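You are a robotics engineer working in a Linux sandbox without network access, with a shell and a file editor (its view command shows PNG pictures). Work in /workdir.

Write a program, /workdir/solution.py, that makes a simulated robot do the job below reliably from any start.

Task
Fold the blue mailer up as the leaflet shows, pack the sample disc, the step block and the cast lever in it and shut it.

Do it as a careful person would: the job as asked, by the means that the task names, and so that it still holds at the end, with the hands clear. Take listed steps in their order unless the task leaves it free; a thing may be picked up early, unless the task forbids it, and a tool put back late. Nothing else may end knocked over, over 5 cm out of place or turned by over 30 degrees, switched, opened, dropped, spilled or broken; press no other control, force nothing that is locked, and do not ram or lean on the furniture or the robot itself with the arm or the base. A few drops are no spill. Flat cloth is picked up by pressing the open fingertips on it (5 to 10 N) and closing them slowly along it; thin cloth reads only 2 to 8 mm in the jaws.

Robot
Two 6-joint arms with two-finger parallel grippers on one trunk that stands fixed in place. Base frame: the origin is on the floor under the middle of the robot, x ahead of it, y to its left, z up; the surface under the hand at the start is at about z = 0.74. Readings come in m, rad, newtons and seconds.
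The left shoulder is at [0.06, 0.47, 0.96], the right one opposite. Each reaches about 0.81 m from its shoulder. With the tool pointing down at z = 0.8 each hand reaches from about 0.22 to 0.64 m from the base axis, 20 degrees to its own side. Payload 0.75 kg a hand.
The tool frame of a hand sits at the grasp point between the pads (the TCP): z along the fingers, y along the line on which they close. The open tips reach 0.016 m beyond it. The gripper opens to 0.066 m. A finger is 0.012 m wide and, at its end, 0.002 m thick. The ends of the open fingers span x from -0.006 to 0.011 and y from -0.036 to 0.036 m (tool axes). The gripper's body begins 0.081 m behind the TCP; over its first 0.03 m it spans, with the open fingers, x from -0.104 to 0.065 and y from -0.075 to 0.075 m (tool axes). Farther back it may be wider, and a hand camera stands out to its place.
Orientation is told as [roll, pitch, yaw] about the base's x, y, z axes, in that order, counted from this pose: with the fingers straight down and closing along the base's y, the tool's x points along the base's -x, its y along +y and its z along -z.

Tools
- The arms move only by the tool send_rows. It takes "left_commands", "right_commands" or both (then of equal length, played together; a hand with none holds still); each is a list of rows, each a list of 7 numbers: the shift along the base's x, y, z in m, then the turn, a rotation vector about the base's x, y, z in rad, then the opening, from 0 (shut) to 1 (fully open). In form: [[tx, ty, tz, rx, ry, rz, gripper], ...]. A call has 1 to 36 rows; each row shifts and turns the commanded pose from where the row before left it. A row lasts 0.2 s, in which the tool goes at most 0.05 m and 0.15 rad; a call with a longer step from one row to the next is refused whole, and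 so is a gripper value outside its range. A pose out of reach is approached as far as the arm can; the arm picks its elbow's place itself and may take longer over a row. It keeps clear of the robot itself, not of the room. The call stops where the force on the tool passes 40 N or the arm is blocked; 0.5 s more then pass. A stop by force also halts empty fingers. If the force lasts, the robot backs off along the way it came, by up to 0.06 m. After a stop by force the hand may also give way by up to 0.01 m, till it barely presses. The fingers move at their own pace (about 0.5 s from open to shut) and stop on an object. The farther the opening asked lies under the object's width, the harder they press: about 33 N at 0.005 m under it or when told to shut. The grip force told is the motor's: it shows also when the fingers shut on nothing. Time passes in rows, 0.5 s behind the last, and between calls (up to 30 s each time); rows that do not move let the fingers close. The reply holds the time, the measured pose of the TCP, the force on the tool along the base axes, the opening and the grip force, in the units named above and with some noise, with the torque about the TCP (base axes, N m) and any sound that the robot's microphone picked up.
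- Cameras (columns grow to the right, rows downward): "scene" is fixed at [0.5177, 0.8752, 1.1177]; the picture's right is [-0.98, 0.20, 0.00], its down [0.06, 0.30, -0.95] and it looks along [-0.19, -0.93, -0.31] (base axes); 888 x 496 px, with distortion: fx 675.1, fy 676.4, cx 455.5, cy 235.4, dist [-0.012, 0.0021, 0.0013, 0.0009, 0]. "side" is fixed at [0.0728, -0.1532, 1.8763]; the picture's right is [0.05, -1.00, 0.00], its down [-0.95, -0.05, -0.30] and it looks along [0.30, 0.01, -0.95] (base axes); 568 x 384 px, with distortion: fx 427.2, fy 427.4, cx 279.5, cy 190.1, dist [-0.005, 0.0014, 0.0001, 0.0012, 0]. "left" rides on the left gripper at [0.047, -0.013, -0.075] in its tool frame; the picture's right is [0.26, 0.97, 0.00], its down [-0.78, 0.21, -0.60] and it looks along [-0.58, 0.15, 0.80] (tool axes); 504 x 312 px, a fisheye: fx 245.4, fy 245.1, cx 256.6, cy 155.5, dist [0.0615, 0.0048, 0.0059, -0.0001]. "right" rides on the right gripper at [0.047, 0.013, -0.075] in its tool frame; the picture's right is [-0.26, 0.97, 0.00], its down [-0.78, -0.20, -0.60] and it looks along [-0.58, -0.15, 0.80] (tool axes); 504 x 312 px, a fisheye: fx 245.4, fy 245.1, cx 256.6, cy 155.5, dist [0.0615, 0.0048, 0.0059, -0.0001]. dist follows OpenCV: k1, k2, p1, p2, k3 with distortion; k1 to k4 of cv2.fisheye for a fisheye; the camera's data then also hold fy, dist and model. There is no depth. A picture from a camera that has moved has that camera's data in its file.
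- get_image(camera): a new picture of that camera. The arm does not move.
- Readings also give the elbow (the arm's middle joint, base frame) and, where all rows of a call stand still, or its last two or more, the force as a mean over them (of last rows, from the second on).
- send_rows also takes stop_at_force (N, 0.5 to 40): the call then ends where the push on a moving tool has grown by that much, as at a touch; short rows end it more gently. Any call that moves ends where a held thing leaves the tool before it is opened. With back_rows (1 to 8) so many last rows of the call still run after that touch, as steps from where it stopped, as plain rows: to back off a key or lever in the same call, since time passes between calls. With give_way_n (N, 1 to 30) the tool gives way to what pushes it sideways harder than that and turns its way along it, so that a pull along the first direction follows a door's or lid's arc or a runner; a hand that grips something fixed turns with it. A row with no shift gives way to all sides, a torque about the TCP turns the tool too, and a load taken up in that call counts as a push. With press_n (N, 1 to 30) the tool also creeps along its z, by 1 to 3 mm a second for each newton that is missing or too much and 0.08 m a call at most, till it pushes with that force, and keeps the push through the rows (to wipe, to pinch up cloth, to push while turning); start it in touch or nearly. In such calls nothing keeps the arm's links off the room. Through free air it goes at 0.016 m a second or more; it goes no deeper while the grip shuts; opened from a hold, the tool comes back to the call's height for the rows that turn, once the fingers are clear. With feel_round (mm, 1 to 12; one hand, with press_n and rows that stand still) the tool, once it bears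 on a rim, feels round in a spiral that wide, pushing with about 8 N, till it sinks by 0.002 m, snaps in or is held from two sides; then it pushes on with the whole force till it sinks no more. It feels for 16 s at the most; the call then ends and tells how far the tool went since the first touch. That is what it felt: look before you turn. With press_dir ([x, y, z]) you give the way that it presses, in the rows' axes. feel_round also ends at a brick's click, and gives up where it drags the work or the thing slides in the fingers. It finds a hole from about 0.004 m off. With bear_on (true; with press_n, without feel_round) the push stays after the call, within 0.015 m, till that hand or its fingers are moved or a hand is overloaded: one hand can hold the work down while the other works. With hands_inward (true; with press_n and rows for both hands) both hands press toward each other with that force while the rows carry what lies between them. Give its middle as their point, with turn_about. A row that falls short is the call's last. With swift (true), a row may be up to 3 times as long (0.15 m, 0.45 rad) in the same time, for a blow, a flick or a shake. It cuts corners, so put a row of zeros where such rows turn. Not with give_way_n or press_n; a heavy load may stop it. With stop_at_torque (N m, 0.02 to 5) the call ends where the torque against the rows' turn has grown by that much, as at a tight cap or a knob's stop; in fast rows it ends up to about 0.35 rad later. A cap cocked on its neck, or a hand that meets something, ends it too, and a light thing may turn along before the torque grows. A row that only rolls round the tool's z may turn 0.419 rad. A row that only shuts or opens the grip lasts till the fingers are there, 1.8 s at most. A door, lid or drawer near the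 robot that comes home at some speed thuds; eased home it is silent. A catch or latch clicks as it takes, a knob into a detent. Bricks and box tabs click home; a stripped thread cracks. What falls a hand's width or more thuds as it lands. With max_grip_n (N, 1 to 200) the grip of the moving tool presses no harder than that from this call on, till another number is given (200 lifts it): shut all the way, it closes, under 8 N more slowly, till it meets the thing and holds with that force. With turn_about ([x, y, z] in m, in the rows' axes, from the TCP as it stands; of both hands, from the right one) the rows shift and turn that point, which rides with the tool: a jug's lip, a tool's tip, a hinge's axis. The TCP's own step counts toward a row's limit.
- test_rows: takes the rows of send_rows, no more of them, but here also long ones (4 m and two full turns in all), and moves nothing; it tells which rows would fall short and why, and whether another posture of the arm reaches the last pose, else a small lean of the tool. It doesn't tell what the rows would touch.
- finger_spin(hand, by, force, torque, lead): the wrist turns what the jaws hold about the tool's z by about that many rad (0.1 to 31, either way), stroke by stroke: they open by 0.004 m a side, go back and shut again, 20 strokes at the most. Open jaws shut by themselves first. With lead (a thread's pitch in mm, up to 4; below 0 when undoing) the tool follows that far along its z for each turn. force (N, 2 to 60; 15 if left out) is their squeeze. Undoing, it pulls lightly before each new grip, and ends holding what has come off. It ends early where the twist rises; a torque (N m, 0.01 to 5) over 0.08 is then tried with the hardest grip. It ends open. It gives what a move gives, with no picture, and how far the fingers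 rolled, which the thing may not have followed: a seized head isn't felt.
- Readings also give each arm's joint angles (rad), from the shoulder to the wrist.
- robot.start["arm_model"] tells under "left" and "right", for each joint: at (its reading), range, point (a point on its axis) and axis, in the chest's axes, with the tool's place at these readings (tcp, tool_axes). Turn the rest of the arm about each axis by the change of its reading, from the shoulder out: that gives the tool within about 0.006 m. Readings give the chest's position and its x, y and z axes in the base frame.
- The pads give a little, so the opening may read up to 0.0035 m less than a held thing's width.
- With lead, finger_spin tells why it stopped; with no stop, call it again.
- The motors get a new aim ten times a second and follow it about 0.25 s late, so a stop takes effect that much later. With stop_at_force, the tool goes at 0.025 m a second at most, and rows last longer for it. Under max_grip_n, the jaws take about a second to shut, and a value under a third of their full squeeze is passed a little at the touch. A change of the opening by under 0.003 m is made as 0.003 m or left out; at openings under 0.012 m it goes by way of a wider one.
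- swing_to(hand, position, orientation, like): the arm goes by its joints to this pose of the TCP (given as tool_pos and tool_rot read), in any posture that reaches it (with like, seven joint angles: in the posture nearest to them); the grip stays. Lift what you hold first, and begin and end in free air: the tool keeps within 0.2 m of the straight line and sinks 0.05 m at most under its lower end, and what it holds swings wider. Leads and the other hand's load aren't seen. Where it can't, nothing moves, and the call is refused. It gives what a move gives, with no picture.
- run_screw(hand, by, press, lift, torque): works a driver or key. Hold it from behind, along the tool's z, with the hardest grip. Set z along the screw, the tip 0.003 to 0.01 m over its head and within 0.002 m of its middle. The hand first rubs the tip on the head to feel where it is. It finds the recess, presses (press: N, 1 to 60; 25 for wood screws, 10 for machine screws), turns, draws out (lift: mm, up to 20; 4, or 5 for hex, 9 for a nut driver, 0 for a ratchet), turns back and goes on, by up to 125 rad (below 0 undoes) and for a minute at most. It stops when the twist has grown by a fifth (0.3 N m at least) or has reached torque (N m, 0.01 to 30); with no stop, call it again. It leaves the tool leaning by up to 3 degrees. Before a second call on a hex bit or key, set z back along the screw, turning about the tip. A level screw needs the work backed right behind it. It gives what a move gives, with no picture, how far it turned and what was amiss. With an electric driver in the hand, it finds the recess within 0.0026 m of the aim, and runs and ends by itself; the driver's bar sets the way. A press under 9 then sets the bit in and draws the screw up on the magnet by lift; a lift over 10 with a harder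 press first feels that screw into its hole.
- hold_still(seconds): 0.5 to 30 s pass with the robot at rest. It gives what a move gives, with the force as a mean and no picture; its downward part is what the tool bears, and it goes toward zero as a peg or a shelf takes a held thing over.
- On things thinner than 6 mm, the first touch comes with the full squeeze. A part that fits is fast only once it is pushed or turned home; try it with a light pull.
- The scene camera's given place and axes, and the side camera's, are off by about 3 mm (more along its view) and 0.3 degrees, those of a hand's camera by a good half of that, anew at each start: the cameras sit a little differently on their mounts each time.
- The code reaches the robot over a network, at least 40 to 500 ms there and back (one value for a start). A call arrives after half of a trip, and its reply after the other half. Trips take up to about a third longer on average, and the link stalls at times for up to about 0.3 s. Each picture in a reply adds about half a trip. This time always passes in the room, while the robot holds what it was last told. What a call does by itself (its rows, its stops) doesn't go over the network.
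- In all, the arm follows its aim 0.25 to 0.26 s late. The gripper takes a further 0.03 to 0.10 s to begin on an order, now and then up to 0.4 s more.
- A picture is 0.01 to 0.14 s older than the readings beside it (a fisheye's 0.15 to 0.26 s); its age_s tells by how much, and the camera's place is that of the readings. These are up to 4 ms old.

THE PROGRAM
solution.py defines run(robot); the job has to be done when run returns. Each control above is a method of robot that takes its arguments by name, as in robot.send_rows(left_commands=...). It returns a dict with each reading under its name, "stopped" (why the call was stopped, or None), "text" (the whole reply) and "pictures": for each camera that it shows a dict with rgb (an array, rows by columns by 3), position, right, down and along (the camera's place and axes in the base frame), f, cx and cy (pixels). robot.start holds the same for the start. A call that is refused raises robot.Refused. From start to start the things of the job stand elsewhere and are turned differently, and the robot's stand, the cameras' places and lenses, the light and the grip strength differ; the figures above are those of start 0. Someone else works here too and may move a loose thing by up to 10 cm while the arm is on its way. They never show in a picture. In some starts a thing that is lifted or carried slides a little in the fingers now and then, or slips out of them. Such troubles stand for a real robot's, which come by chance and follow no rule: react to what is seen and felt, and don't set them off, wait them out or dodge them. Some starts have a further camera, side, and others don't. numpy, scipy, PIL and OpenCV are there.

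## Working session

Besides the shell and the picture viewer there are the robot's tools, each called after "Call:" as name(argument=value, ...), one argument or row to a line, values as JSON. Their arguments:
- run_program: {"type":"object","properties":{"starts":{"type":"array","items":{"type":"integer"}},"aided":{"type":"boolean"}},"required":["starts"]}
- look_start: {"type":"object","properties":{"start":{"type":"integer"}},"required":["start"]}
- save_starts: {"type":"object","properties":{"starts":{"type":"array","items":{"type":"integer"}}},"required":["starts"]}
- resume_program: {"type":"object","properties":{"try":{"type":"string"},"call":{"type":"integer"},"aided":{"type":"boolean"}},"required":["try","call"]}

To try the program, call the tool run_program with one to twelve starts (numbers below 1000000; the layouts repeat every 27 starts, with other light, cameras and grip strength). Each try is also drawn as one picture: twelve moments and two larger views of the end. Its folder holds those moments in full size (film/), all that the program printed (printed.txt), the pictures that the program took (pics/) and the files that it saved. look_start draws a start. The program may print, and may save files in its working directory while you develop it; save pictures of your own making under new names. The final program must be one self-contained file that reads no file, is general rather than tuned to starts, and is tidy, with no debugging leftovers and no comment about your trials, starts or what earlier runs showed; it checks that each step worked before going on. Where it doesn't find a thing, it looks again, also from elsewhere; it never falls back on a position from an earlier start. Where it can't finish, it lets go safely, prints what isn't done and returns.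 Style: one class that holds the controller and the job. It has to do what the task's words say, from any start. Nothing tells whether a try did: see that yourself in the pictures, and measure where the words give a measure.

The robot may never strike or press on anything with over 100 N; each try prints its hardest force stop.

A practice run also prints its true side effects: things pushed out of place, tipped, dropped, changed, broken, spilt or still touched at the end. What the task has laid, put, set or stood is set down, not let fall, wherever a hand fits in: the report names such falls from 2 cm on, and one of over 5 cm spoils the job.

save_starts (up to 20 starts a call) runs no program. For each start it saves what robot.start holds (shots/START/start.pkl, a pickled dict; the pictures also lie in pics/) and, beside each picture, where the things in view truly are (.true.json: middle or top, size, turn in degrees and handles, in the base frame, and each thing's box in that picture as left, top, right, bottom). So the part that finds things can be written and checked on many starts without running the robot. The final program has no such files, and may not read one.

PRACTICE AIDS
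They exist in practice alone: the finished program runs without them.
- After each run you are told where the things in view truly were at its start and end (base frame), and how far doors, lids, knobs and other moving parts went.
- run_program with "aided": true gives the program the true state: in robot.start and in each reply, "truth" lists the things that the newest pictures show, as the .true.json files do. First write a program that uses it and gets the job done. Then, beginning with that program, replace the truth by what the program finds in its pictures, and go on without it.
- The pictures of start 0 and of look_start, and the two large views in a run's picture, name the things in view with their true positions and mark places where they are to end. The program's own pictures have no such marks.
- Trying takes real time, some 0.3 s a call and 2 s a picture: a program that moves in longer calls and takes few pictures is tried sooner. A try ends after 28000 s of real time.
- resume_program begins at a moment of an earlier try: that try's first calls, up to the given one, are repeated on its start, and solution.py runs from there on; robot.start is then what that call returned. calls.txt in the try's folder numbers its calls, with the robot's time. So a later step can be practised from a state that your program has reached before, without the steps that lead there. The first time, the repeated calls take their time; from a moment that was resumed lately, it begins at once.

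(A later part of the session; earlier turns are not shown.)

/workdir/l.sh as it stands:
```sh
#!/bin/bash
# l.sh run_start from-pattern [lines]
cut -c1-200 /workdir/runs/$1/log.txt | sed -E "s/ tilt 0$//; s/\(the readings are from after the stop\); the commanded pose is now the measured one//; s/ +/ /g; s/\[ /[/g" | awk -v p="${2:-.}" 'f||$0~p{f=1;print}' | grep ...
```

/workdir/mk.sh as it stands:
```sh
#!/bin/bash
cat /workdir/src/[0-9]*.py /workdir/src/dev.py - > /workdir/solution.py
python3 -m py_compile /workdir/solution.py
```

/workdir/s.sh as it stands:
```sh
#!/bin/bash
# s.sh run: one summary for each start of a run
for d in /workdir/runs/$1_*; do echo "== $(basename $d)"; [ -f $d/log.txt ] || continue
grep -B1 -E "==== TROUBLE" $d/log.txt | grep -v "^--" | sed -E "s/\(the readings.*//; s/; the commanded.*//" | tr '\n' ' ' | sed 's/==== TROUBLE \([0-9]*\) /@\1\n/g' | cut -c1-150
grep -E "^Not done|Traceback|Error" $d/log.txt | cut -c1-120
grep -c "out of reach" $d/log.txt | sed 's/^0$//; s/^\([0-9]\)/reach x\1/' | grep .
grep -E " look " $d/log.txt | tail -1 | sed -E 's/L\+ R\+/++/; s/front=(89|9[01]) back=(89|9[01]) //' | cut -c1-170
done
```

Call:
run_program(
  starts=[38,66,94,122,150,178],
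  aided=true,
)

```text
start 38: the program ran to its end; ended at 1164 s after 721 calls; force stops 0; side effects: none; picture: runs/092_start38/film.png
truly, at the start (base frame, m): blue mailer middle [0.297, 0.047, 0.741], turned -89.0 degrees; sample disc middle [0.441, 0.199, 0.748], turned 125.0 degrees; blue mailer inside top [0.301, 0.047, 0.743], turned -89.0 degrees; step block middle [0.38, 0.359, 0.748], turned 95.0 degrees; cast lever middle [0.411, -0.307, 0.748], turned -168.0 degrees; blue mailer right back ear middle [0.394, -0.074, 0.741], turned to 0.0 degrees (shut 90.0, open 0.0); blue mailer right outer wall middle [0.299, -0.086, 0.741], turned to -0.0 degrees (shut 90.0, open 0.0); blue mailer right wall top middle [0.3, -0.124, 0.741], turned to 0.0 degrees (shut 90.0, open 0.0); blue mailer right inner wall middle [0.3, -0.161, 0.741], turned to 0.0 degrees (shut 90.0, open 0.0); blue mailer back wall middle [0.394, 0.048, 0.741], turned to 0.0 degrees (shut 90.0, open 0.0); blue mailer right lid wing middle [0.49, -0.063, 0.742], turned to 0.0 degrees (shut 90.0, open 0.0); blue mailer right front ear middle [0.204, -0.077, 0.741], turned to -0.0 degrees (shut 90.0, open 0.0); blue mailer lid middle [0.488, 0.049, 0.742], turned to 0.0 degrees (shut 90.0, open 0.0); blue mailer front wall middle [0.202, 0.046, 0.741], turned to 0.0 degrees (shut 90.0, open 0.0); blue mailer left inner wall middle [0.295, 0.255, 0.742], turned to 0.0 degrees (shut 90.0, open 0.0); blue mailer left back ear middle [0.391, 0.171, 0.741], turned to 0.0 degrees (shut 90.0, open 0.0)
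truly, at the end (base frame, m): blue mailer middle [0.324, -0.045, 0.741], turned -80.0 degrees; step block middle [0.323, 0.0, 0.751], turned 9.0 degrees; cast lever middle [0.338, -0.095, 0.751], turned 10.0 degrees; blue mailer right wall top middle [0.341, -0.139, 0.811], turned to 81.2 degrees (shut 90.0, open 0.0); blue mailer right outer wall middle [0.342, -0.142, 0.776], turned to 89.7 degrees (shut 90.0, open 0.0); blue mailer right inner wall middle [0.341, -0.135, 0.778], turned to 98.1 degrees (shut 90.0, open 0.0); blue mailer lid middle [0.325, -0.045, 0.808], turned to 91.2 degrees (shut 90.0, open 0.0); blue mailer left wall top middle [0.307, 0.049, 0.811], turned to 79.6 degrees (shut 90.0, open 0.0); blue mailer front wall middle [0.263, -0.056, 0.776], turned to 89.3 degrees (shut 90.0, open 0.0); blue mailer tuck flap middle [0.266, -0.055, 0.775], turned to 88.4 degrees (shut 90.0, open 0.0); blue mailer left outer wall middle [0.307, 0.052, 0.776], turned to 89.7 degrees (shut 90.0, open 0.0); blue mailer left inner wall middle [0.308, 0.045, 0.778], turned to 99.7 degrees (shut 90.0, open 0.0); blue mailer left lid wing middle [0.31, 0.038, 0.783], turned to 96.7 degrees (shut 90.0, open 0.0); blue mailer back wall middle [0.384, -0.034, 0.776], turned to 91.0 degrees (shut 90.0, open 0.0); leaflet middle [0.682, -0.358, 0.873], turned -81.0 degrees
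truly, parts that move: blue mailer right back ear turns from 90 (shut) to 0 (open) degrees: 0 at the start, -76.9 to 149.7 on the way, 89.6 at the end; blue mailer right outer wall turns from 90 (shut) to 0 (open) degrees: -0 at the start, -0 to 90.3 on the way, 89.7 at the end; blue mailer right wall top turns from 90 (shut) to 0 (open) degrees: 0 at the start, 0 to 98.4 on the way, 81.2 at the end; blue mailer right inner wall turns from 90 (shut) to 0 (open) degrees: 0 at the start, -0.1 to 106 on the way, 98.1 at the end; blue mailer back wall turns from 90 (shut) to 0 (open) degrees: 0 at the start, -0.1 to 161.9 on the way, 91 at the end; blue mailer right lid wing turns from 90 (shut) to 0 (open) degrees: 0 at the start, 0 to 170.3 on the way, 98.6 at the end; blue mailer right front ear turns from 90 (shut) to 0 (open) degrees: -0 at the start, -69 to 155.2 on the way, 89.6 at the end; blue mailer lid turns from 90 (shut) to 0 (open) degrees: 0 at the start, -46.9 to 91.2 on the way, 91.2 at the end

start 66: the program ran to its end; ended at 1391 s after 736 calls; force stops 1, the hardest at 40 N; side effects: none; picture: runs/092_start66/film.png
truly, at the start (base frame, m): blue mailer middle [0.312, 0.064, 0.741], turned -72.0 degrees; sample disc middle [0.397, 0.265, 0.748], turned -144.0 degrees; blue mailer inside top [0.316, 0.065, 0.743], turned -72.0 degrees; step block middle [0.437, 0.394, 0.748], turned -16.0 degrees; cast lever middle [0.442, -0.198, 0.748], turned 37.0 degrees; blue mailer right outer wall middle [0.354, -0.062, 0.741], turned to 0.0 degrees (shut 90.0, open 0.0); blue mailer right wall top middle [0.366, -0.098, 0.741], turned to 0.0 degrees (shut 90.0, open 0.0); blue mailer right back ear middle [0.441, -0.022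, 0.741], turned to 0.0 degrees (shut 90.0, open 0.0); blue mailer right inner wall middle [0.378, -0.134, 0.741], turned to 0.0 degrees (shut 90.0, open 0.0); blue mailer right front ear middle [0.261, -0.083, 0.741], turned to -0.0 degrees (shut 90.0, open 0.0); blue mailer back wall middle [0.403, 0.094, 0.741], turned to -0.0 degrees (shut 90.0, open 0.0); blue mailer front wall middle [0.221, 0.033, 0.741], turned to 0.0 degrees (shut 90.0, open 0.0); blue mailer right lid wing middle [0.529, 0.017, 0.741], turned to 0.0 degrees (shut 90.0, open 0.0); blue mailer left lid wing middle [0.458, 0.231, 0.741], turned to 0.0 degrees (shut 90.0, open 0.0); blue mailer left back ear middle [0.363, 0.21, 0.741], turned to 0.0 degrees (shut 90.0, open 0.0); blue mailer lid middle [0.493, 0.124, 0.741], turned to -0.0 degrees (shut 90.0, open 0.0)
truly, at the end (base frame, m): blue mailer middle [0.336, -0.054, 0.741], turned -73.0 degrees; step block middle [0.331, -0.007, 0.751], turned -163.0 degrees; cast lever middle [0.358, -0.101, 0.751], turned -161.0 degrees; blue mailer right wall top middle [0.364, -0.145, 0.811], turned to 80.4 degrees (shut 90.0, open 0.0); blue mailer right outer wall middle [0.365, -0.148, 0.776], turned to 89.7 degrees (shut 90.0, open 0.0); blue mailer right inner wall middle [0.363, -0.141, 0.778], turned to 98.9 degrees (shut 90.0, open 0.0); blue mailer right lid wing middle [0.361, -0.133, 0.783], turned to 97.8 degrees (shut 90.0, open 0.0); blue mailer lid middle [0.336, -0.054, 0.808], turned to 91.1 degrees (shut 90.0, open 0.0); blue mailer front wall middle [0.277, -0.072, 0.776], turned to 89.3 degrees (shut 90.0, open 0.0); blue mailer tuck flap middle [0.28, -0.071, 0.775], turned to 88.5 degrees (shut 90.0, open 0.0); blue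 mailer left wall top middle [0.308, 0.037, 0.811], turned to 81.6 degrees (shut 90.0, open 0.0); leaflet middle [0.652, -0.303, 0.873], turned -94.0 degrees; blue mailer left outer wall middle [0.308, 0.04, 0.776], turned to 89.7 degrees (shut 90.0, open 0.0); blue mailer back wall middle [0.394, -0.036, 0.776], turned to 91.1 degrees (shut 90.0, open 0.0); blue mailer left inner wall middle [0.31, 0.034, 0.778], turned to 97.7 degrees (shut 90.0, open 0.0); blue mailer left lid wing middle [0.313, 0.026, 0.783], turned to 97.8 degrees (shut 90.0, open 0.0)
truly, parts that move: blue mailer right outer wall turns from 90 (shut) to 0 (open) degrees: 0 at the start, 0 to 90.3 on the way, 89.7 at the end; blue mailer right wall top turns from 90 (shut) to 0 (open) degrees: 0 at the start, -0.1 to 98.7 on the way, 80.4 at the end; blue mailer right back ear turns from 90 (shut) to 0 (open) degrees: 0 at the start, -76.9 to 153.9 on the way, 89.6 at the end; blue mailer right inner wall turns from 90 (shut) to 0 (open) degrees: 0 at the start, -0.1 to 111.3 on the way, 98.9 at the end; blue mailer right front ear turns from 90 (shut) to 0 (open) degrees: -0 at the start, -71.9 to 157 on the way, 89.6 at the end; blue mailer back wall turns from 90 (shut) to 0 (open) degrees: -0 at the start, -0.1 to 161.8 on the way, 91.1 at the end; blue mailer front wall turns from 90 (shut) to 0 (open) degrees: 0 at the start, 0 to 159.2 on the way, 89.3 at the end; blue mailer right lid wing turns from 90 (shut) to 0 (open) degrees: 0 at the start, 0 to 168 on the way, 97.8 at the end

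start 94: the program ran to its end; ended at 1346 s after 707 calls; force stops 0; side effects: none; picture: runs/092_start94/film.png
truly, at the start (base frame, m): blue mailer middle [0.323, -0.026, 0.741], turned -121.0 degrees; sample disc middle [0.466, 0.293, 0.748], turned -141.0 degrees; blue mailer inside top [0.327, -0.028, 0.743], turned -121.0 degrees; step block middle [0.353, 0.368, 0.748], turned -38.0 degrees; cast lever middle [0.485, -0.358, 0.748], turned 131.0 degrees; blue mailer left inner wall middle [0.429, 0.154, 0.741], turned to 0.0 degrees (shut 90.0, open 0.0); blue mailer left wall top middle [0.41, 0.121, 0.741], turned to 0.0 degrees (shut 90.0, open 0.0); blue mailer left outer wall middle [0.391, 0.089, 0.741], turned to 0.0 degrees (shut 90.0, open 0.0); blue mailer left front ear middle [0.304, 0.128, 0.741], turned to -0.0 degrees (shut 90.0, open 0.0); blue mailer left back ear middle [0.467, 0.032, 0.741], turned to 0.0 degrees (shut 90.0, open 0.0); blue mailer right back ear middle [0.342, -0.179, 0.741], turned to 0.0 degrees (shut 90.0, open 0.0); blue mailer right outer wall middle [0.256, -0.14, 0.741], turned to 0.0 degrees (shut 90.0, open 0.0); blue mailer right wall top middle [0.236, -0.173, 0.741], turned to 0.0 degrees (shut 90.0, open 0.0); blue mailer back wall middle [0.406, -0.075, 0.741], turned to -0.0 degrees (shut 90.0, open 0.0); blue mailer right inner wall middle [0.217, -0.205, 0.741], turned to 0.0 degrees (shut 90.0, open 0.0); blue mailer right lid wing middle [0.43, -0.22, 0.741], turned to 0.0 degrees (shut 90.0, open 0.0)
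truly, at the end (base frame, m): blue mailer middle [0.334, -0.053, 0.741], turned -77.0 degrees; step block middle [0.328, -0.009, 0.751], turned -168.0 degrees; cast lever middle [0.354, -0.1, 0.751], turned -167.0 degrees; blue mailer right wall top middle [0.355, -0.146, 0.811], turned to 82.1 degrees (shut 90.0, open 0.0); blue mailer right outer wall middle [0.355, -0.149, 0.776], turned to 89.7 degrees (shut 90.0, open 0.0); blue mailer right inner wall middle [0.354, -0.142, 0.777], turned to 97.3 degrees (shut 90.0, open 0.0); blue mailer right lid wing middle [0.353, -0.134, 0.783], turned to 98.0 degrees (shut 90.0, open 0.0); blue mailer lid middle [0.334, -0.053, 0.808], turned to 91.1 degrees (shut 90.0, open 0.0); blue mailer front wall middle [0.273, -0.067, 0.776], turned to 89.3 degrees (shut 90.0, open 0.0); blue mailer tuck flap middle [0.276, -0.066, 0.775], turned to 88.5 degrees (shut 90.0, open 0.0); blue mailer left wall top middle [0.313, 0.04, 0.811], turned to 80.8 degrees (shut 90.0, open 0.0); blue mailer left outer wall middle [0.312, 0.043, 0.776], turned to 89.7 degrees (shut 90.0, open 0.0); blue mailer left inner wall middle [0.314, 0.036, 0.778], turned to 98.5 degrees (shut 90.0, open 0.0); blue mailer back wall middle [0.393, -0.04, 0.776], turned to 91.1 degrees (shut 90.0, open 0.0); blue mailer left lid wing middle [0.316, 0.029, 0.783], turned to 97.6 degrees (shut 90.0, open 0.0); leaflet middle [0.701, -0.357, 0.873], turned -96.0 degrees
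truly, parts that move: blue mailer left inner wall turns from 90 (shut) to 0 (open) degrees: 0 at the start, -0.1 to 110.3 on the way, 98.5 at the end; blue mailer left wall top turns from 90 (shut) to 0 (open) degrees: 0 at the start, -0.1 to 98.4 on the way, 80.8 at the end; blue mailer left outer wall turns from 90 (shut) to 0 (open) degrees: 0 at the start, 0 to 90.3 on the way, 89.7 at the end; blue mailer left front ear turns from 90 (shut) to 0 (open) degrees: -0 at the start, -73 to 158.2 on the way, 89.6 at the end; blue mailer left back ear turns from 90 (shut) to 0 (open) degrees: 0 at the start, -77.8 to 149.2 on the way, 89.6 at the end; blue mailer right back ear turns from 90 (shut) to 0 (open) degrees: 0 at the start, -77.8 to 151.5 on the way, 89.6 at the end; blue mailer right outer wall turns from 90 (shut) to 0 (open) degrees: 0 at the start, 0 to 90.3 on the way, 89.7 at the end; blue mailer right wall top turns from 90 (shut) to 0 (open) degrees: 0 at the start, -0.1 to 98.4 on the way, 82.1 at the end

start 122: the program ran to its end; ended at 1208 s after 688 calls; force stops 0; side effects: none; picture: runs/092_start122/film.png
truly, at the start (base frame, m): blue mailer middle [0.286, 0.089, 0.741], turned -104.0 degrees; sample disc middle [0.622, 0.296, 0.748], turned 176.0 degrees; blue mailer inside top [0.29, 0.089, 0.743], turned -104.0 degrees; step block middle [0.437, 0.291, 0.748], turned 121.0 degrees; cast lever middle [0.496, -0.226, 0.748], turned 48.0 degrees; blue mailer left inner wall middle [0.336, 0.292, 0.741], turned to 0.0 degrees (shut 90.0, open 0.0); blue mailer left wall top middle [0.327, 0.255, 0.741], turned to 0.0 degrees (shut 90.0, open 0.0); blue mailer left outer wall middle [0.318, 0.219, 0.741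], turned to 0.0 degrees (shut 90.0, open 0.0); blue mailer left back ear middle [0.407, 0.186, 0.741], turned to 0.0 degrees (shut 90.0, open 0.0); blue mailer left front ear middle [0.223, 0.231, 0.741], turned to -0.0 degrees (shut 90.0, open 0.0); blue mailer left lid wing middle [0.498, 0.154, 0.741], turned to 0.0 degrees (shut 90.0, open 0.0); blue mailer right outer wall middle [0.254, -0.04, 0.741], turned to 0.0 degrees (shut 90.0, open 0.0); blue mailer right wall top middle [0.245, -0.076, 0.741], turned to 0.0 degrees (shut 90.0, open 0.0); blue mailer right back ear middle [0.349, -0.052, 0.741], turned to 0.0 degrees (shut 90.0, open 0.0); blue mailer right inner wall middle [0.236, -0.113, 0.741], turned to 0.0 degrees (shut 90.0, open 0.0); blue mailer back wall middle [0.379, 0.067, 0.741], turned to -0.0 degrees (shut 90.0, open 0.0)
truly, at the end (base frame, m): blue mailer middle [0.319, -0.055, 0.741], turned -75.0 degrees; sample disc middle [0.305, -0.057, 0.751], turned 71.0 degrees; blue mailer inside top [0.323, -0.054, 0.743], turned -75.0 degrees; step block middle [0.316, -0.008, 0.751], turned -165.0 degrees; blue mailer right wall top middle [0.343, -0.147, 0.811], turned to 80.9 degrees (shut 90.0, open 0.0); blue mailer right outer wall middle [0.344, -0.15, 0.776], turned to 89.7 degrees (shut 90.0, open 0.0); blue mailer right inner wall middle [0.342, -0.143, 0.778], turned to 98.5 degrees (shut 90.0, open 0.0); blue mailer right lid wing middle [0.342, -0.136, 0.783], turned to 96.7 degrees (shut 90.0, open 0.0); blue mailer lid middle [0.32, -0.054, 0.808], turned to 91.4 degrees (shut 90.0, open 0.0); blue mailer front wall middle [0.259, -0.07, 0.776], turned to 89.4 degrees (shut 90.0, open 0.0); blue mailer tuck flap middle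 [0.262, -0.069, 0.775], turned to 88.2 degrees (shut 90.0, open 0.0); blue mailer left wall top middle [0.295, 0.038, 0.811], turned to 81.4 degrees (shut 90.0, open 0.0); blue mailer left outer wall middle [0.295, 0.041, 0.776], turned to 89.7 degrees (shut 90.0, open 0.0); blue mailer left inner wall middle [0.296, 0.034, 0.778], turned to 97.9 degrees (shut 90.0, open 0.0); blue mailer back wall middle [0.378, -0.039, 0.776], turned to 90.8 degrees (shut 90.0, open 0.0); blue mailer left lid wing middle [0.299, 0.027, 0.783], turned to 97.3 degrees (shut 90.0, open 0.0)
truly, parts that move: blue mailer left inner wall turns from 90 (shut) to 0 (open) degrees: 0 at the start, 0 to 110.8 on the way, 97.9 at the end; blue mailer left wall top turns from 90 (shut) to 0 (open) degrees: 0 at the start, 0 to 98.6 on the way, 81.4 at the end; blue mailer left outer wall turns from 90 (shut) to 0 (open) degrees: 0 at the start, 0 to 90.3 on the way, 89.7 at the end; blue mailer left back ear turns from 90 (shut) to 0 (open) degrees: 0 at the start, -76.8 to 150.7 on the way, 89.6 at the end; blue mailer left front ear turns from 90 (shut) to 0 (open) degrees: -0 at the start, -71.3 to 154.8 on the way, 89.6 at the end; blue mailer left lid wing turns from 90 (shut) to 0 (open) degrees: 0 at the start, 0 to 168.2 on the way, 97.3 at the end; blue mailer right outer wall turns from 90 (shut) to 0 (open) degrees: 0 at the start, 0 to 90.3 on the way, 89.7 at the end; blue mailer right wall top turns from 90 (shut) to 0 (open) degrees: 0 at the start, 0 to 98.3 on the way, 80.9 at the end

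start 150: the program ran to its end; ended at 1588 s after 837 calls; force stops 0; side effects: none; picture: runs/092_start150/film.png
truly, at the start (base frame, m): blue mailer middle [0.305, 0.068, 0.741], turned -83.0 degrees; sample disc middle [0.418, 0.257, 0.748], turned -85.0 degrees; blue mailer inside top [0.309, 0.069, 0.743], turned -83.0 degrees; step block middle [0.345, 0.446, 0.748], turned 37.0 degrees; cast lever middle [0.445, -0.285, 0.748], turned -106.0 degrees; blue mailer left back ear middle [0.384, 0.202, 0.741], turned to 0.0 degrees (shut 90.0, open 0.0); blue mailer left inner wall middle [0.279, 0.274, 0.741], turned to 0.0 degrees (shut 90.0, open 0.0); blue mailer left wall top middle [0.284, 0.238, 0.741], turned to 0.0 degrees (shut 90.0, open 0.0); blue mailer left lid wing middle [0.48, 0.204, 0.741], turned to 0.0 degrees (shut 90.0, open 0.0); blue mailer left outer wall middle [0.288, 0.2, 0.741], turned to 0.0 degrees (shut 90.0, open 0.0); blue mailer right outer wall middle [0.322, -0.064, 0.741], turned to 0.0 degrees (shut 90.0, open 0.0); blue mailer right back ear middle [0.415, -0.042, 0.741], turned to 0.0 degrees (shut 90.0, open 0.0); blue mailer right wall top middle [0.327, -0.101, 0.741], turned to 0.0 degrees (shut 90.0, open 0.0); blue mailer right inner wall middle [0.332, -0.138, 0.741], turned to 0.0 degrees (shut 90.0, open 0.0); blue mailer back wall middle [0.401, 0.08, 0.741], turned to -0.0 degrees (shut 90.0, open 0.0); blue mailer right front ear middle [0.227, -0.066, 0.741], turned to -0.0 degrees (shut 90.0, open 0.0)
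truly, at the end (base frame, m): blue mailer middle [0.332, -0.061, 0.741], turned -75.0 degrees; sample disc middle [0.316, -0.068, 0.751], turned -144.0 degrees; step block middle [0.327, -0.014, 0.751], turned -166.0 degrees; cast lever middle [0.349, -0.111, 0.751], turned 15.0 degrees; blue mailer right wall top middle [0.356, -0.153, 0.811], turned to 80.5 degrees (shut 90.0, open 0.0); blue mailer right outer wall middle [0.357, -0.157, 0.776], turned to 89.7 degrees (shut 90.0, open 0.0); blue mailer right inner wall middle [0.355, -0.15, 0.778], turned to 98.8 degrees (shut 90.0, open 0.0); blue mailer right lid wing middle [0.354, -0.142, 0.783], turned to 98.2 degrees (shut 90.0, open 0.0); blue mailer lid middle [0.332, -0.061, 0.808], turned to 91.1 degrees (shut 90.0, open 0.0); blue mailer front wall middle [0.272, -0.077, 0.776], turned to 89.3 degrees (shut 90.0, open 0.0); blue mailer tuck flap middle [0.275, -0.077, 0.775], turned to 88.5 degrees (shut 90.0, open 0.0); blue mailer left wall top middle [0.307, 0.031, 0.811], turned to 81.5 degrees (shut 90.0, open 0.0); blue mailer back wall middle [0.391, -0.046, 0.776], turned to 91.1 degrees (shut 90.0, open 0.0); blue mailer left outer wall middle [0.306, 0.034, 0.776], turned to 89.7 degrees (shut 90.0, open 0.0); blue mailer left inner wall middle [0.308, 0.027, 0.778], turned to 97.9 degrees (shut 90.0, open 0.0); blue mailer left lid wing middle [0.311, 0.019, 0.783], turned to 99.2 degrees (shut 90.0, open 0.0)
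truly, parts that move: blue mailer left back ear turns from 90 (shut) to 0 (open) degrees: 0 at the start, -77.4 to 155.8 on the way, 89.6 at the end; blue mailer left inner wall turns from 90 (shut) to 0 (open) degrees: 0 at the start, -0.1 to 110 on the way, 97.9 at the end; blue mailer left wall top turns from 90 (shut) to 0 (open) degrees: 0 at the start, 0 to 98.3 on the way, 81.5 at the end; blue mailer left lid wing turns from 90 (shut) to 0 (open) degrees: 0 at the start, 0 to 169.6 on the way, 99.2 at the end; blue mailer left outer wall turns from 90 (shut) to 0 (open) degrees: 0 at the start, 0 to 90.3 on the way, 89.7 at the end; blue mailer right outer wall turns from 90 (shut) to 0 (open) degrees: 0 at the start, 0 to 90.3 on the way, 89.7 at the end; blue mailer right back ear turns from 90 (shut) to 0 (open) degrees: 0 at the start, -77.4 to 156 on the way, 89.6 at the end; blue mailer right wall top turns from 90 (shut) to 0 (open) degrees: 0 at the start, -0.1 to 98.5 on the way, 80.5 at the end

start 178: the program ran to its end; ended at 1307 s after 763 calls; force stops 1, the hardest at 40 N; side effects: none; picture: runs/092_start178/film.png
truly, at the start (base frame, m): blue mailer middle [0.243, -0.062, 0.741], turned -113.0 degrees; sample disc middle [0.628, 0.066, 0.748], turned -33.0 degrees; blue mailer inside top [0.247, -0.064, 0.743], turned -113.0 degrees; step block middle [0.402, 0.178, 0.748], turned -54.0 degrees; cast lever middle [0.428, -0.343, 0.748], turned 134.0 degrees; blue mailer left wall top middle [0.309, 0.095, 0.741], turned to 0.0 degrees (shut 90.0, open 0.0); blue mailer left outer wall middle [0.294, 0.061, 0.741], turned to 0.0 degrees (shut 90.0, open 0.0); blue mailer left inner wall middle [0.323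, 0.13, 0.741], turned to 0.0 degrees (shut 90.0, open 0.0); blue mailer left back ear middle [0.378, 0.015, 0.741], turned to 0.0 degrees (shut 90.0, open 0.0); blue mailer left front ear middle [0.203, 0.087, 0.741], turned to -0.0 degrees (shut 90.0, open 0.0); blue mailer right lid wing middle [0.376, -0.24, 0.741], turned to 0.0 degrees (shut 90.0, open 0.0); blue mailer lid middle [0.419, -0.135, 0.741], turned to -0.0 degrees (shut 90.0, open 0.0); blue mailer right back ear middle [0.284, -0.212, 0.741], turned to 0.0 degrees (shut 90.0, open 0.0); blue mailer left lid wing middle [0.463, -0.031, 0.741], turned to 0.0 degrees (shut 90.0, open 0.0); blue mailer back wall middle [0.332, -0.099, 0.741], turned to -0.0 degrees (shut 90.0, open 0.0); blue mailer tuck flap middle [0.503, -0.17, 0.741], turned to -0.0 degrees (shut 90.0, open 0.0)
truly, at the end (base frame, m): blue mailer middle [0.329, -0.058, 0.741], turned -77.0 degrees; sample disc middle [0.317, -0.064, 0.751], turned 28.0 degrees; cast lever middle [0.347, -0.104, 0.751], turned -168.0 degrees; blue mailer right wall top middle [0.351, -0.151, 0.811], turned to 80.3 degrees (shut 90.0, open 0.0); blue mailer right outer wall middle [0.351, -0.154, 0.776], turned to 89.7 degrees (shut 90.0, open 0.0); blue mailer right inner wall middle [0.35, -0.147, 0.778], turned to 99.0 degrees (shut 90.0, open 0.0); blue mailer right lid wing middle [0.349, -0.139, 0.783], turned to 98.2 degrees (shut 90.0, open 0.0); blue mailer lid middle [0.33, -0.058, 0.808], turned to 91.3 degrees (shut 90.0, open 0.0); blue mailer front wall middle [0.269, -0.072, 0.776], turned to 89.4 degrees (shut 90.0, open 0.0); blue mailer tuck flap middle [0.272, -0.071, 0.775], turned to 88.3 degrees (shut 90.0, open 0.0); blue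 mailer left wall top middle [0.308, 0.034, 0.811], turned to 81.0 degrees (shut 90.0, open 0.0); blue mailer left outer wall middle [0.307, 0.038, 0.776], turned to 89.7 degrees (shut 90.0, open 0.0); leaflet middle [0.641, -0.453, 0.873], turned -106.0 degrees; blue mailer back wall middle [0.389, -0.045, 0.776], turned to 90.9 degrees (shut 90.0, open 0.0); blue mailer left inner wall middle [0.309, 0.031, 0.778], turned to 98.4 degrees (shut 90.0, open 0.0); blue mailer left lid wing middle [0.312, 0.024, 0.783], turned to 96.5 degrees (shut 90.0, open 0.0)
truly, parts that move: blue mailer left wall top turns from 90 (shut) to 0 (open) degrees: 0 at the start, 0 to 98.4 on the way, 81 at the end; blue mailer left outer wall turns from 90 (shut) to 0 (open) degrees: 0 at the start, 0 to 90.3 on the way, 89.7 at the end; blue mailer left inner wall turns from 90 (shut) to 0 (open) degrees: 0 at the start, 0 to 111.4 on the way, 98.4 at the end; blue mailer left back ear turns from 90 (shut) to 0 (open) degrees: 0 at the start, -76.5 to 149.1 on the way, 89.6 at the end; blue mailer left front ear turns from 90 (shut) to 0 (open) degrees: -0 at the start, -71.9 to 154.3 on the way, 89.6 at the end; blue mailer right lid wing turns from 90 (shut) to 0 (open) degrees: 0 at the start, 0 to 169.8 on the way, 98.2 at the end; blue mailer lid turns from 90 (shut) to 0 (open) degrees: -0 at the start, -45.6 to 91.5 on the way, 91.3 at the end; blue mailer right back ear turns from 90 (shut) to 0 (open) degrees: 0 at the start, -76.5 to 156.2 on the way, 89.6 at the end
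```

```bash
cd /workdir; ./s.sh 092
```

```text
== 092_start122
686 look (325,-54,14.6) front=92 back=90 lid=90 tuck=89 L+ LW=97 R+ RW=103 [825 0.92 x1] d(6.0,0.6,-0.4) RW=97
== 092_start150
raising the front wall: the front wall could not be lifted @187
packing the parts: stopped in row 2 (left hand): the held thing left the tool @602
packing the parts: stopped in row 1 (right hand): the held thing left the tool @664
835 look (334,-65,14.7) lid=89 tuck=88 L+ LW=102 R+ RW=99 [865 0.92 x1] d(2.3,-4.2,-0.3) 
== 092_start178
raising the front wall: stopped in row 13 (left hand): the force on the tool passed its limit at 40 N  @211
761 look (334,-58,13.8) lid=89 tuck=88 L+ LW=100 R+ RW=100 [670 0.78 x1] d(5.0,0.4,0.8) 
== 092_start38
packing the parts: stopped in row 4 (left hand): the held thing left the tool @488
719 look (327,-50,9.5) lid=88 tuck=91 L+ LW=99 R+ RW=100 [896 0.90 x1] d(2.5,-5.0,-0.5) 
== 092_start66
raising the front wall: stopped in row 5 (right hand): the force on the tool passed its limit at 40 N  @179
packing the parts: stopped in row 2 (left hand): the held thing left the tool @540
734 look (340,-59,16.2) front=92 back=90 lid=91 tuck=89 L+ LW=98 R+ RW=99 [852 0.90 x1] d(3.7,-5.0,-0.8) 
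== 092_start94
705 look (331,-54,12.3) front=92 back=90 lid=90 tuck=90 L+ LW=100 R+ RW=105 [726 0.82 x1] d(-2.5,-1.1,-0.7) RW=98
```

```bash
cd /workdir; ls; wc -l src/*.py; cat full.sh; ./l.sh 092_start150 "MARK clearing" 60
```

```text
__pycache__
dev
f.sh
full.sh
l.sh
mk.sh
mont.py
p.sh
pics
runs
s.sh
shots
solution.py
src
src_bak1
src_bak2
src_bak3
src_bak4
src_bak5
start0
t1.py
v
  182 src/10_geom.py
  246 src/20_model.py
   52 src/25_parts.py
  229 src/30_ctrl.py
   85 src/40_steps.py
  383 src/50_fold.py
  183 src/55_pack.py
  200 src/60_shut.py
   87 src/dev.py
 1647 total
#!/bin/bash
# full.sh [first stage] [last stage, exclusive] [resume run] [call]
R=""; [ -n "$3" ] && R=",(\"$3\",$4)"
/workdir/mk.sh <<EOF
def run(robot):
    j=Dev(robot$R); j.span=(${1:-0},${2:-99})
    try: j.run()
    except Exception:
        import traceback; print(traceback.format_exc())
EOF
==== MARK clearing the table 81 t 156.6
 82 look (308,66,7.2) [783 0.99 x1] d(3.2,-1.8,0.2) 
 89 l at [22.4 131.6 3. ] err [1.9 0.3 2. ] F [-5. 0.4 -9.4] w 0.0
 89 r at [104.9 -82.4 1.5] err [0.6 -4.5 0.5] F [6.5 6.2 -10.1] w 0.0
 94 look (324,76,52.3) [691 0.94 x1] d(2.9,-1.1,0.3) 
102 l at [102.5 1.9 2.8] err [-5.6 -1.8 1.8] F [-2.3 -3.8 -10.4] w 0.0
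102 r at [-25. -185.4 0.9] err [-4.8 -3.5 -0.1] F [9.1 -3.4 -9.5] w 0.0
107 look (365,41,77.5) [688 0.95 x1] d(3.6,-1.9,-0.5) 
114 l at [132.5 -24.7 2.6] err [5.2 -2.7 1.6] F [2.9 1.4 -10.2] w 0.0
114 r at [-91.2 -82.7 1.1] err [-2.2 3.4 0.1] F [5.7 -6.3 -8.8] w 0.0
119 look (377,48,82.5) [687 0.95 x1] d(3.2,-1.8,0.5) 
132 look (379,46,82.6) [435 0.95 x1] d(3.7,-2.2,-0.4) 
140 table r at [-108.9 24.5 19.1] err [0. 0. 0.] F [7. -3.9 -10.7] w 66.0
141 slid r at [-100.3 42.7 19.4] err [0.6 2.4 0.2] F [7.2 3.7 -4.7] w 66.0
 slip [2.6 17.7 -1.5] [1.4 10.8 -0.7]
143 lift r at [-53.8 47.7 78.6] err [14.9 5. 8.1] F [2.8 -1.6 -0.4] w 66.0
143 TRUE (378,53,83.0) 
143 l at [15.6 28.7 3.5] err [-4.2 -1.7 0.2] F [-4.3 0.2 -6.9] w 0.0
149 look (381,51,82.5) [437 0.95 x1] d(2.8,-2.2,-0.5) 
159 table r at [-108.1 24.6 19.2] err [0. 0. 0.] F [10.2 -4.1 -12.7] w 66.0
160 slid r at [-95.6 47.5 19.7] err [4.5 6.9 0.4] F [7. 2.2 -3.5] w 66.0
 slip [7.3 22.5 -1.2] [1.4 10.8 -0.7]
162 lift r at [-51.1 45.9 80.7] err [12.9 -1.6 10. ] F [3.1 -1.2 -0.7] w 66.0
162 TRUE (380,64,83.0) 
162 l at [10.2 31.1 3.2] err [-4.4 -0.9 0. ] F [-2.7 0.1 -5.3] w 0.0
168 look (384,63,82.5) [441 0.97 x1] d(3.7,-2.1,-0.5) 
176 table r at [-108.3 23.2 19. ] err [0. 0. 0.] F [7.9 -3.3 -10.9] w 66.0
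177 slid r at [-97.2 48.2 19.4] err [3. 8.9 0.4] F [5.4 3.5 -4.4] w 66.0
 slip [5.6 23.2 -1.5] [1.4 10.8 -0.7]
179 lift r at [-53.2 46.3 78.2] err [12.4 -2. 7.7] F [3.3 -1.3 -0.4] w 66.0
179 TRUE (383,75,83.0) 
179 l at [-2.1 32.5 3.2] err [-4.3 -0.7 -0.1] F [-3.1 1. -4.9] w 0.0
185 look (386,73,83.2) [441 0.96 x1] d(3.3,-2.2,0.2) 
raising the front wall: the front wall could not be lifted
==== TROUBLE 187
195 look (385,84,82.4) [690 0.95 x1] d(3.2,-2.3,0.4) 
201 look (385,84,82.4) [692 0.95 x1] d(3.0,-1.9,0.4) 
209 l at [78.2 -20.1 2.9] err [1.4 3. 1.9] F [-4.6 -2.1 -7.6] w 0.0
209 r at [-148.8 -59.1 1.3] err [-2.9 -0.7 0.3] F [-5.8 1.3 -7.6] w 0.0
214 look (379,43,85.3) [694 0.95 x1] d(3.3,-1.3,0.3) 
225 look (380,41,85.3) [433 0.96 x1] d(3.0,-1.7,0.3) 
235 table r at [-109.5 24.3 19.3] err [0. 0. 0.] F [6.4 -4.4 -10.2] w 66.0
236 slid r at [-100.9 37.6 20. ] err [0.6 -0.2 0.7] F [7.5 4.5 -6.2] w 66.0
 slip [2. 12.6 -0.9] [0.9 10.8 -0.7]
238 lift r at [-53.2 46.6 77.3] err [16.1 9. 6.2] F [3.2 -0.5 -0.1] w 66.0
238 TRUE (380,51,86.0) front=10
238 l at [21.7 26.3 3.5] err [-0.2 -3.2 0.2] F [-4.3 0.3 -10.3] w 0.0
244 look (383,48,85.5) front=10 [407 0.98 x1] d(3.3,-1.6,-0.5) 
251 table r at [-111.3 23.9 18.6] err [0. 0. 0.] F [5.5 -3.7 -9.2] w 66.0
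252 slid r at [-93.4 54.5 19.1] err [9.8 17.2 0.5] F [-1.4 2. 0.8] w 66.0
 slip [9.4 29.5 -1.8] [0.9 10.8 -0.7]
254 lift r at [-61.1 44. 71.6] err [0.8 -10.5 1.4] F [4.8 -1.8 2.9] w 66.0
254 TRUE (380,50,86.0) front=62
254 l at [13.3 28.5 3.5] err [-1.3 -3.6 0.3] F [-5.6 -1. -12.2] w 0.0
260 look (384,47,85.8) front=30 [380 0.94 x1] d(3.7,-2.5,-0.2) 
269 r at [-15.5 28.7 19.6] err [-3.7 -1.3 -9.9] F [-0.2 0.1 -11.6] w 0.0
269 l at [14.4 29. 3.1] err [-1.3 -3.5 -0.2] F [0.2 -0.2 -12.2] w 0.0
271 max TRUE (380,50,86.0) front=158 LFE=-69 RFE=-69
278 look (383,48,85.7) front=96 LFE=-41 RFE=-41 [811 0.96 x1] d(3.2,-1.9,-0.3) 
==== MARK raising the front wall 280 t 498.3
```

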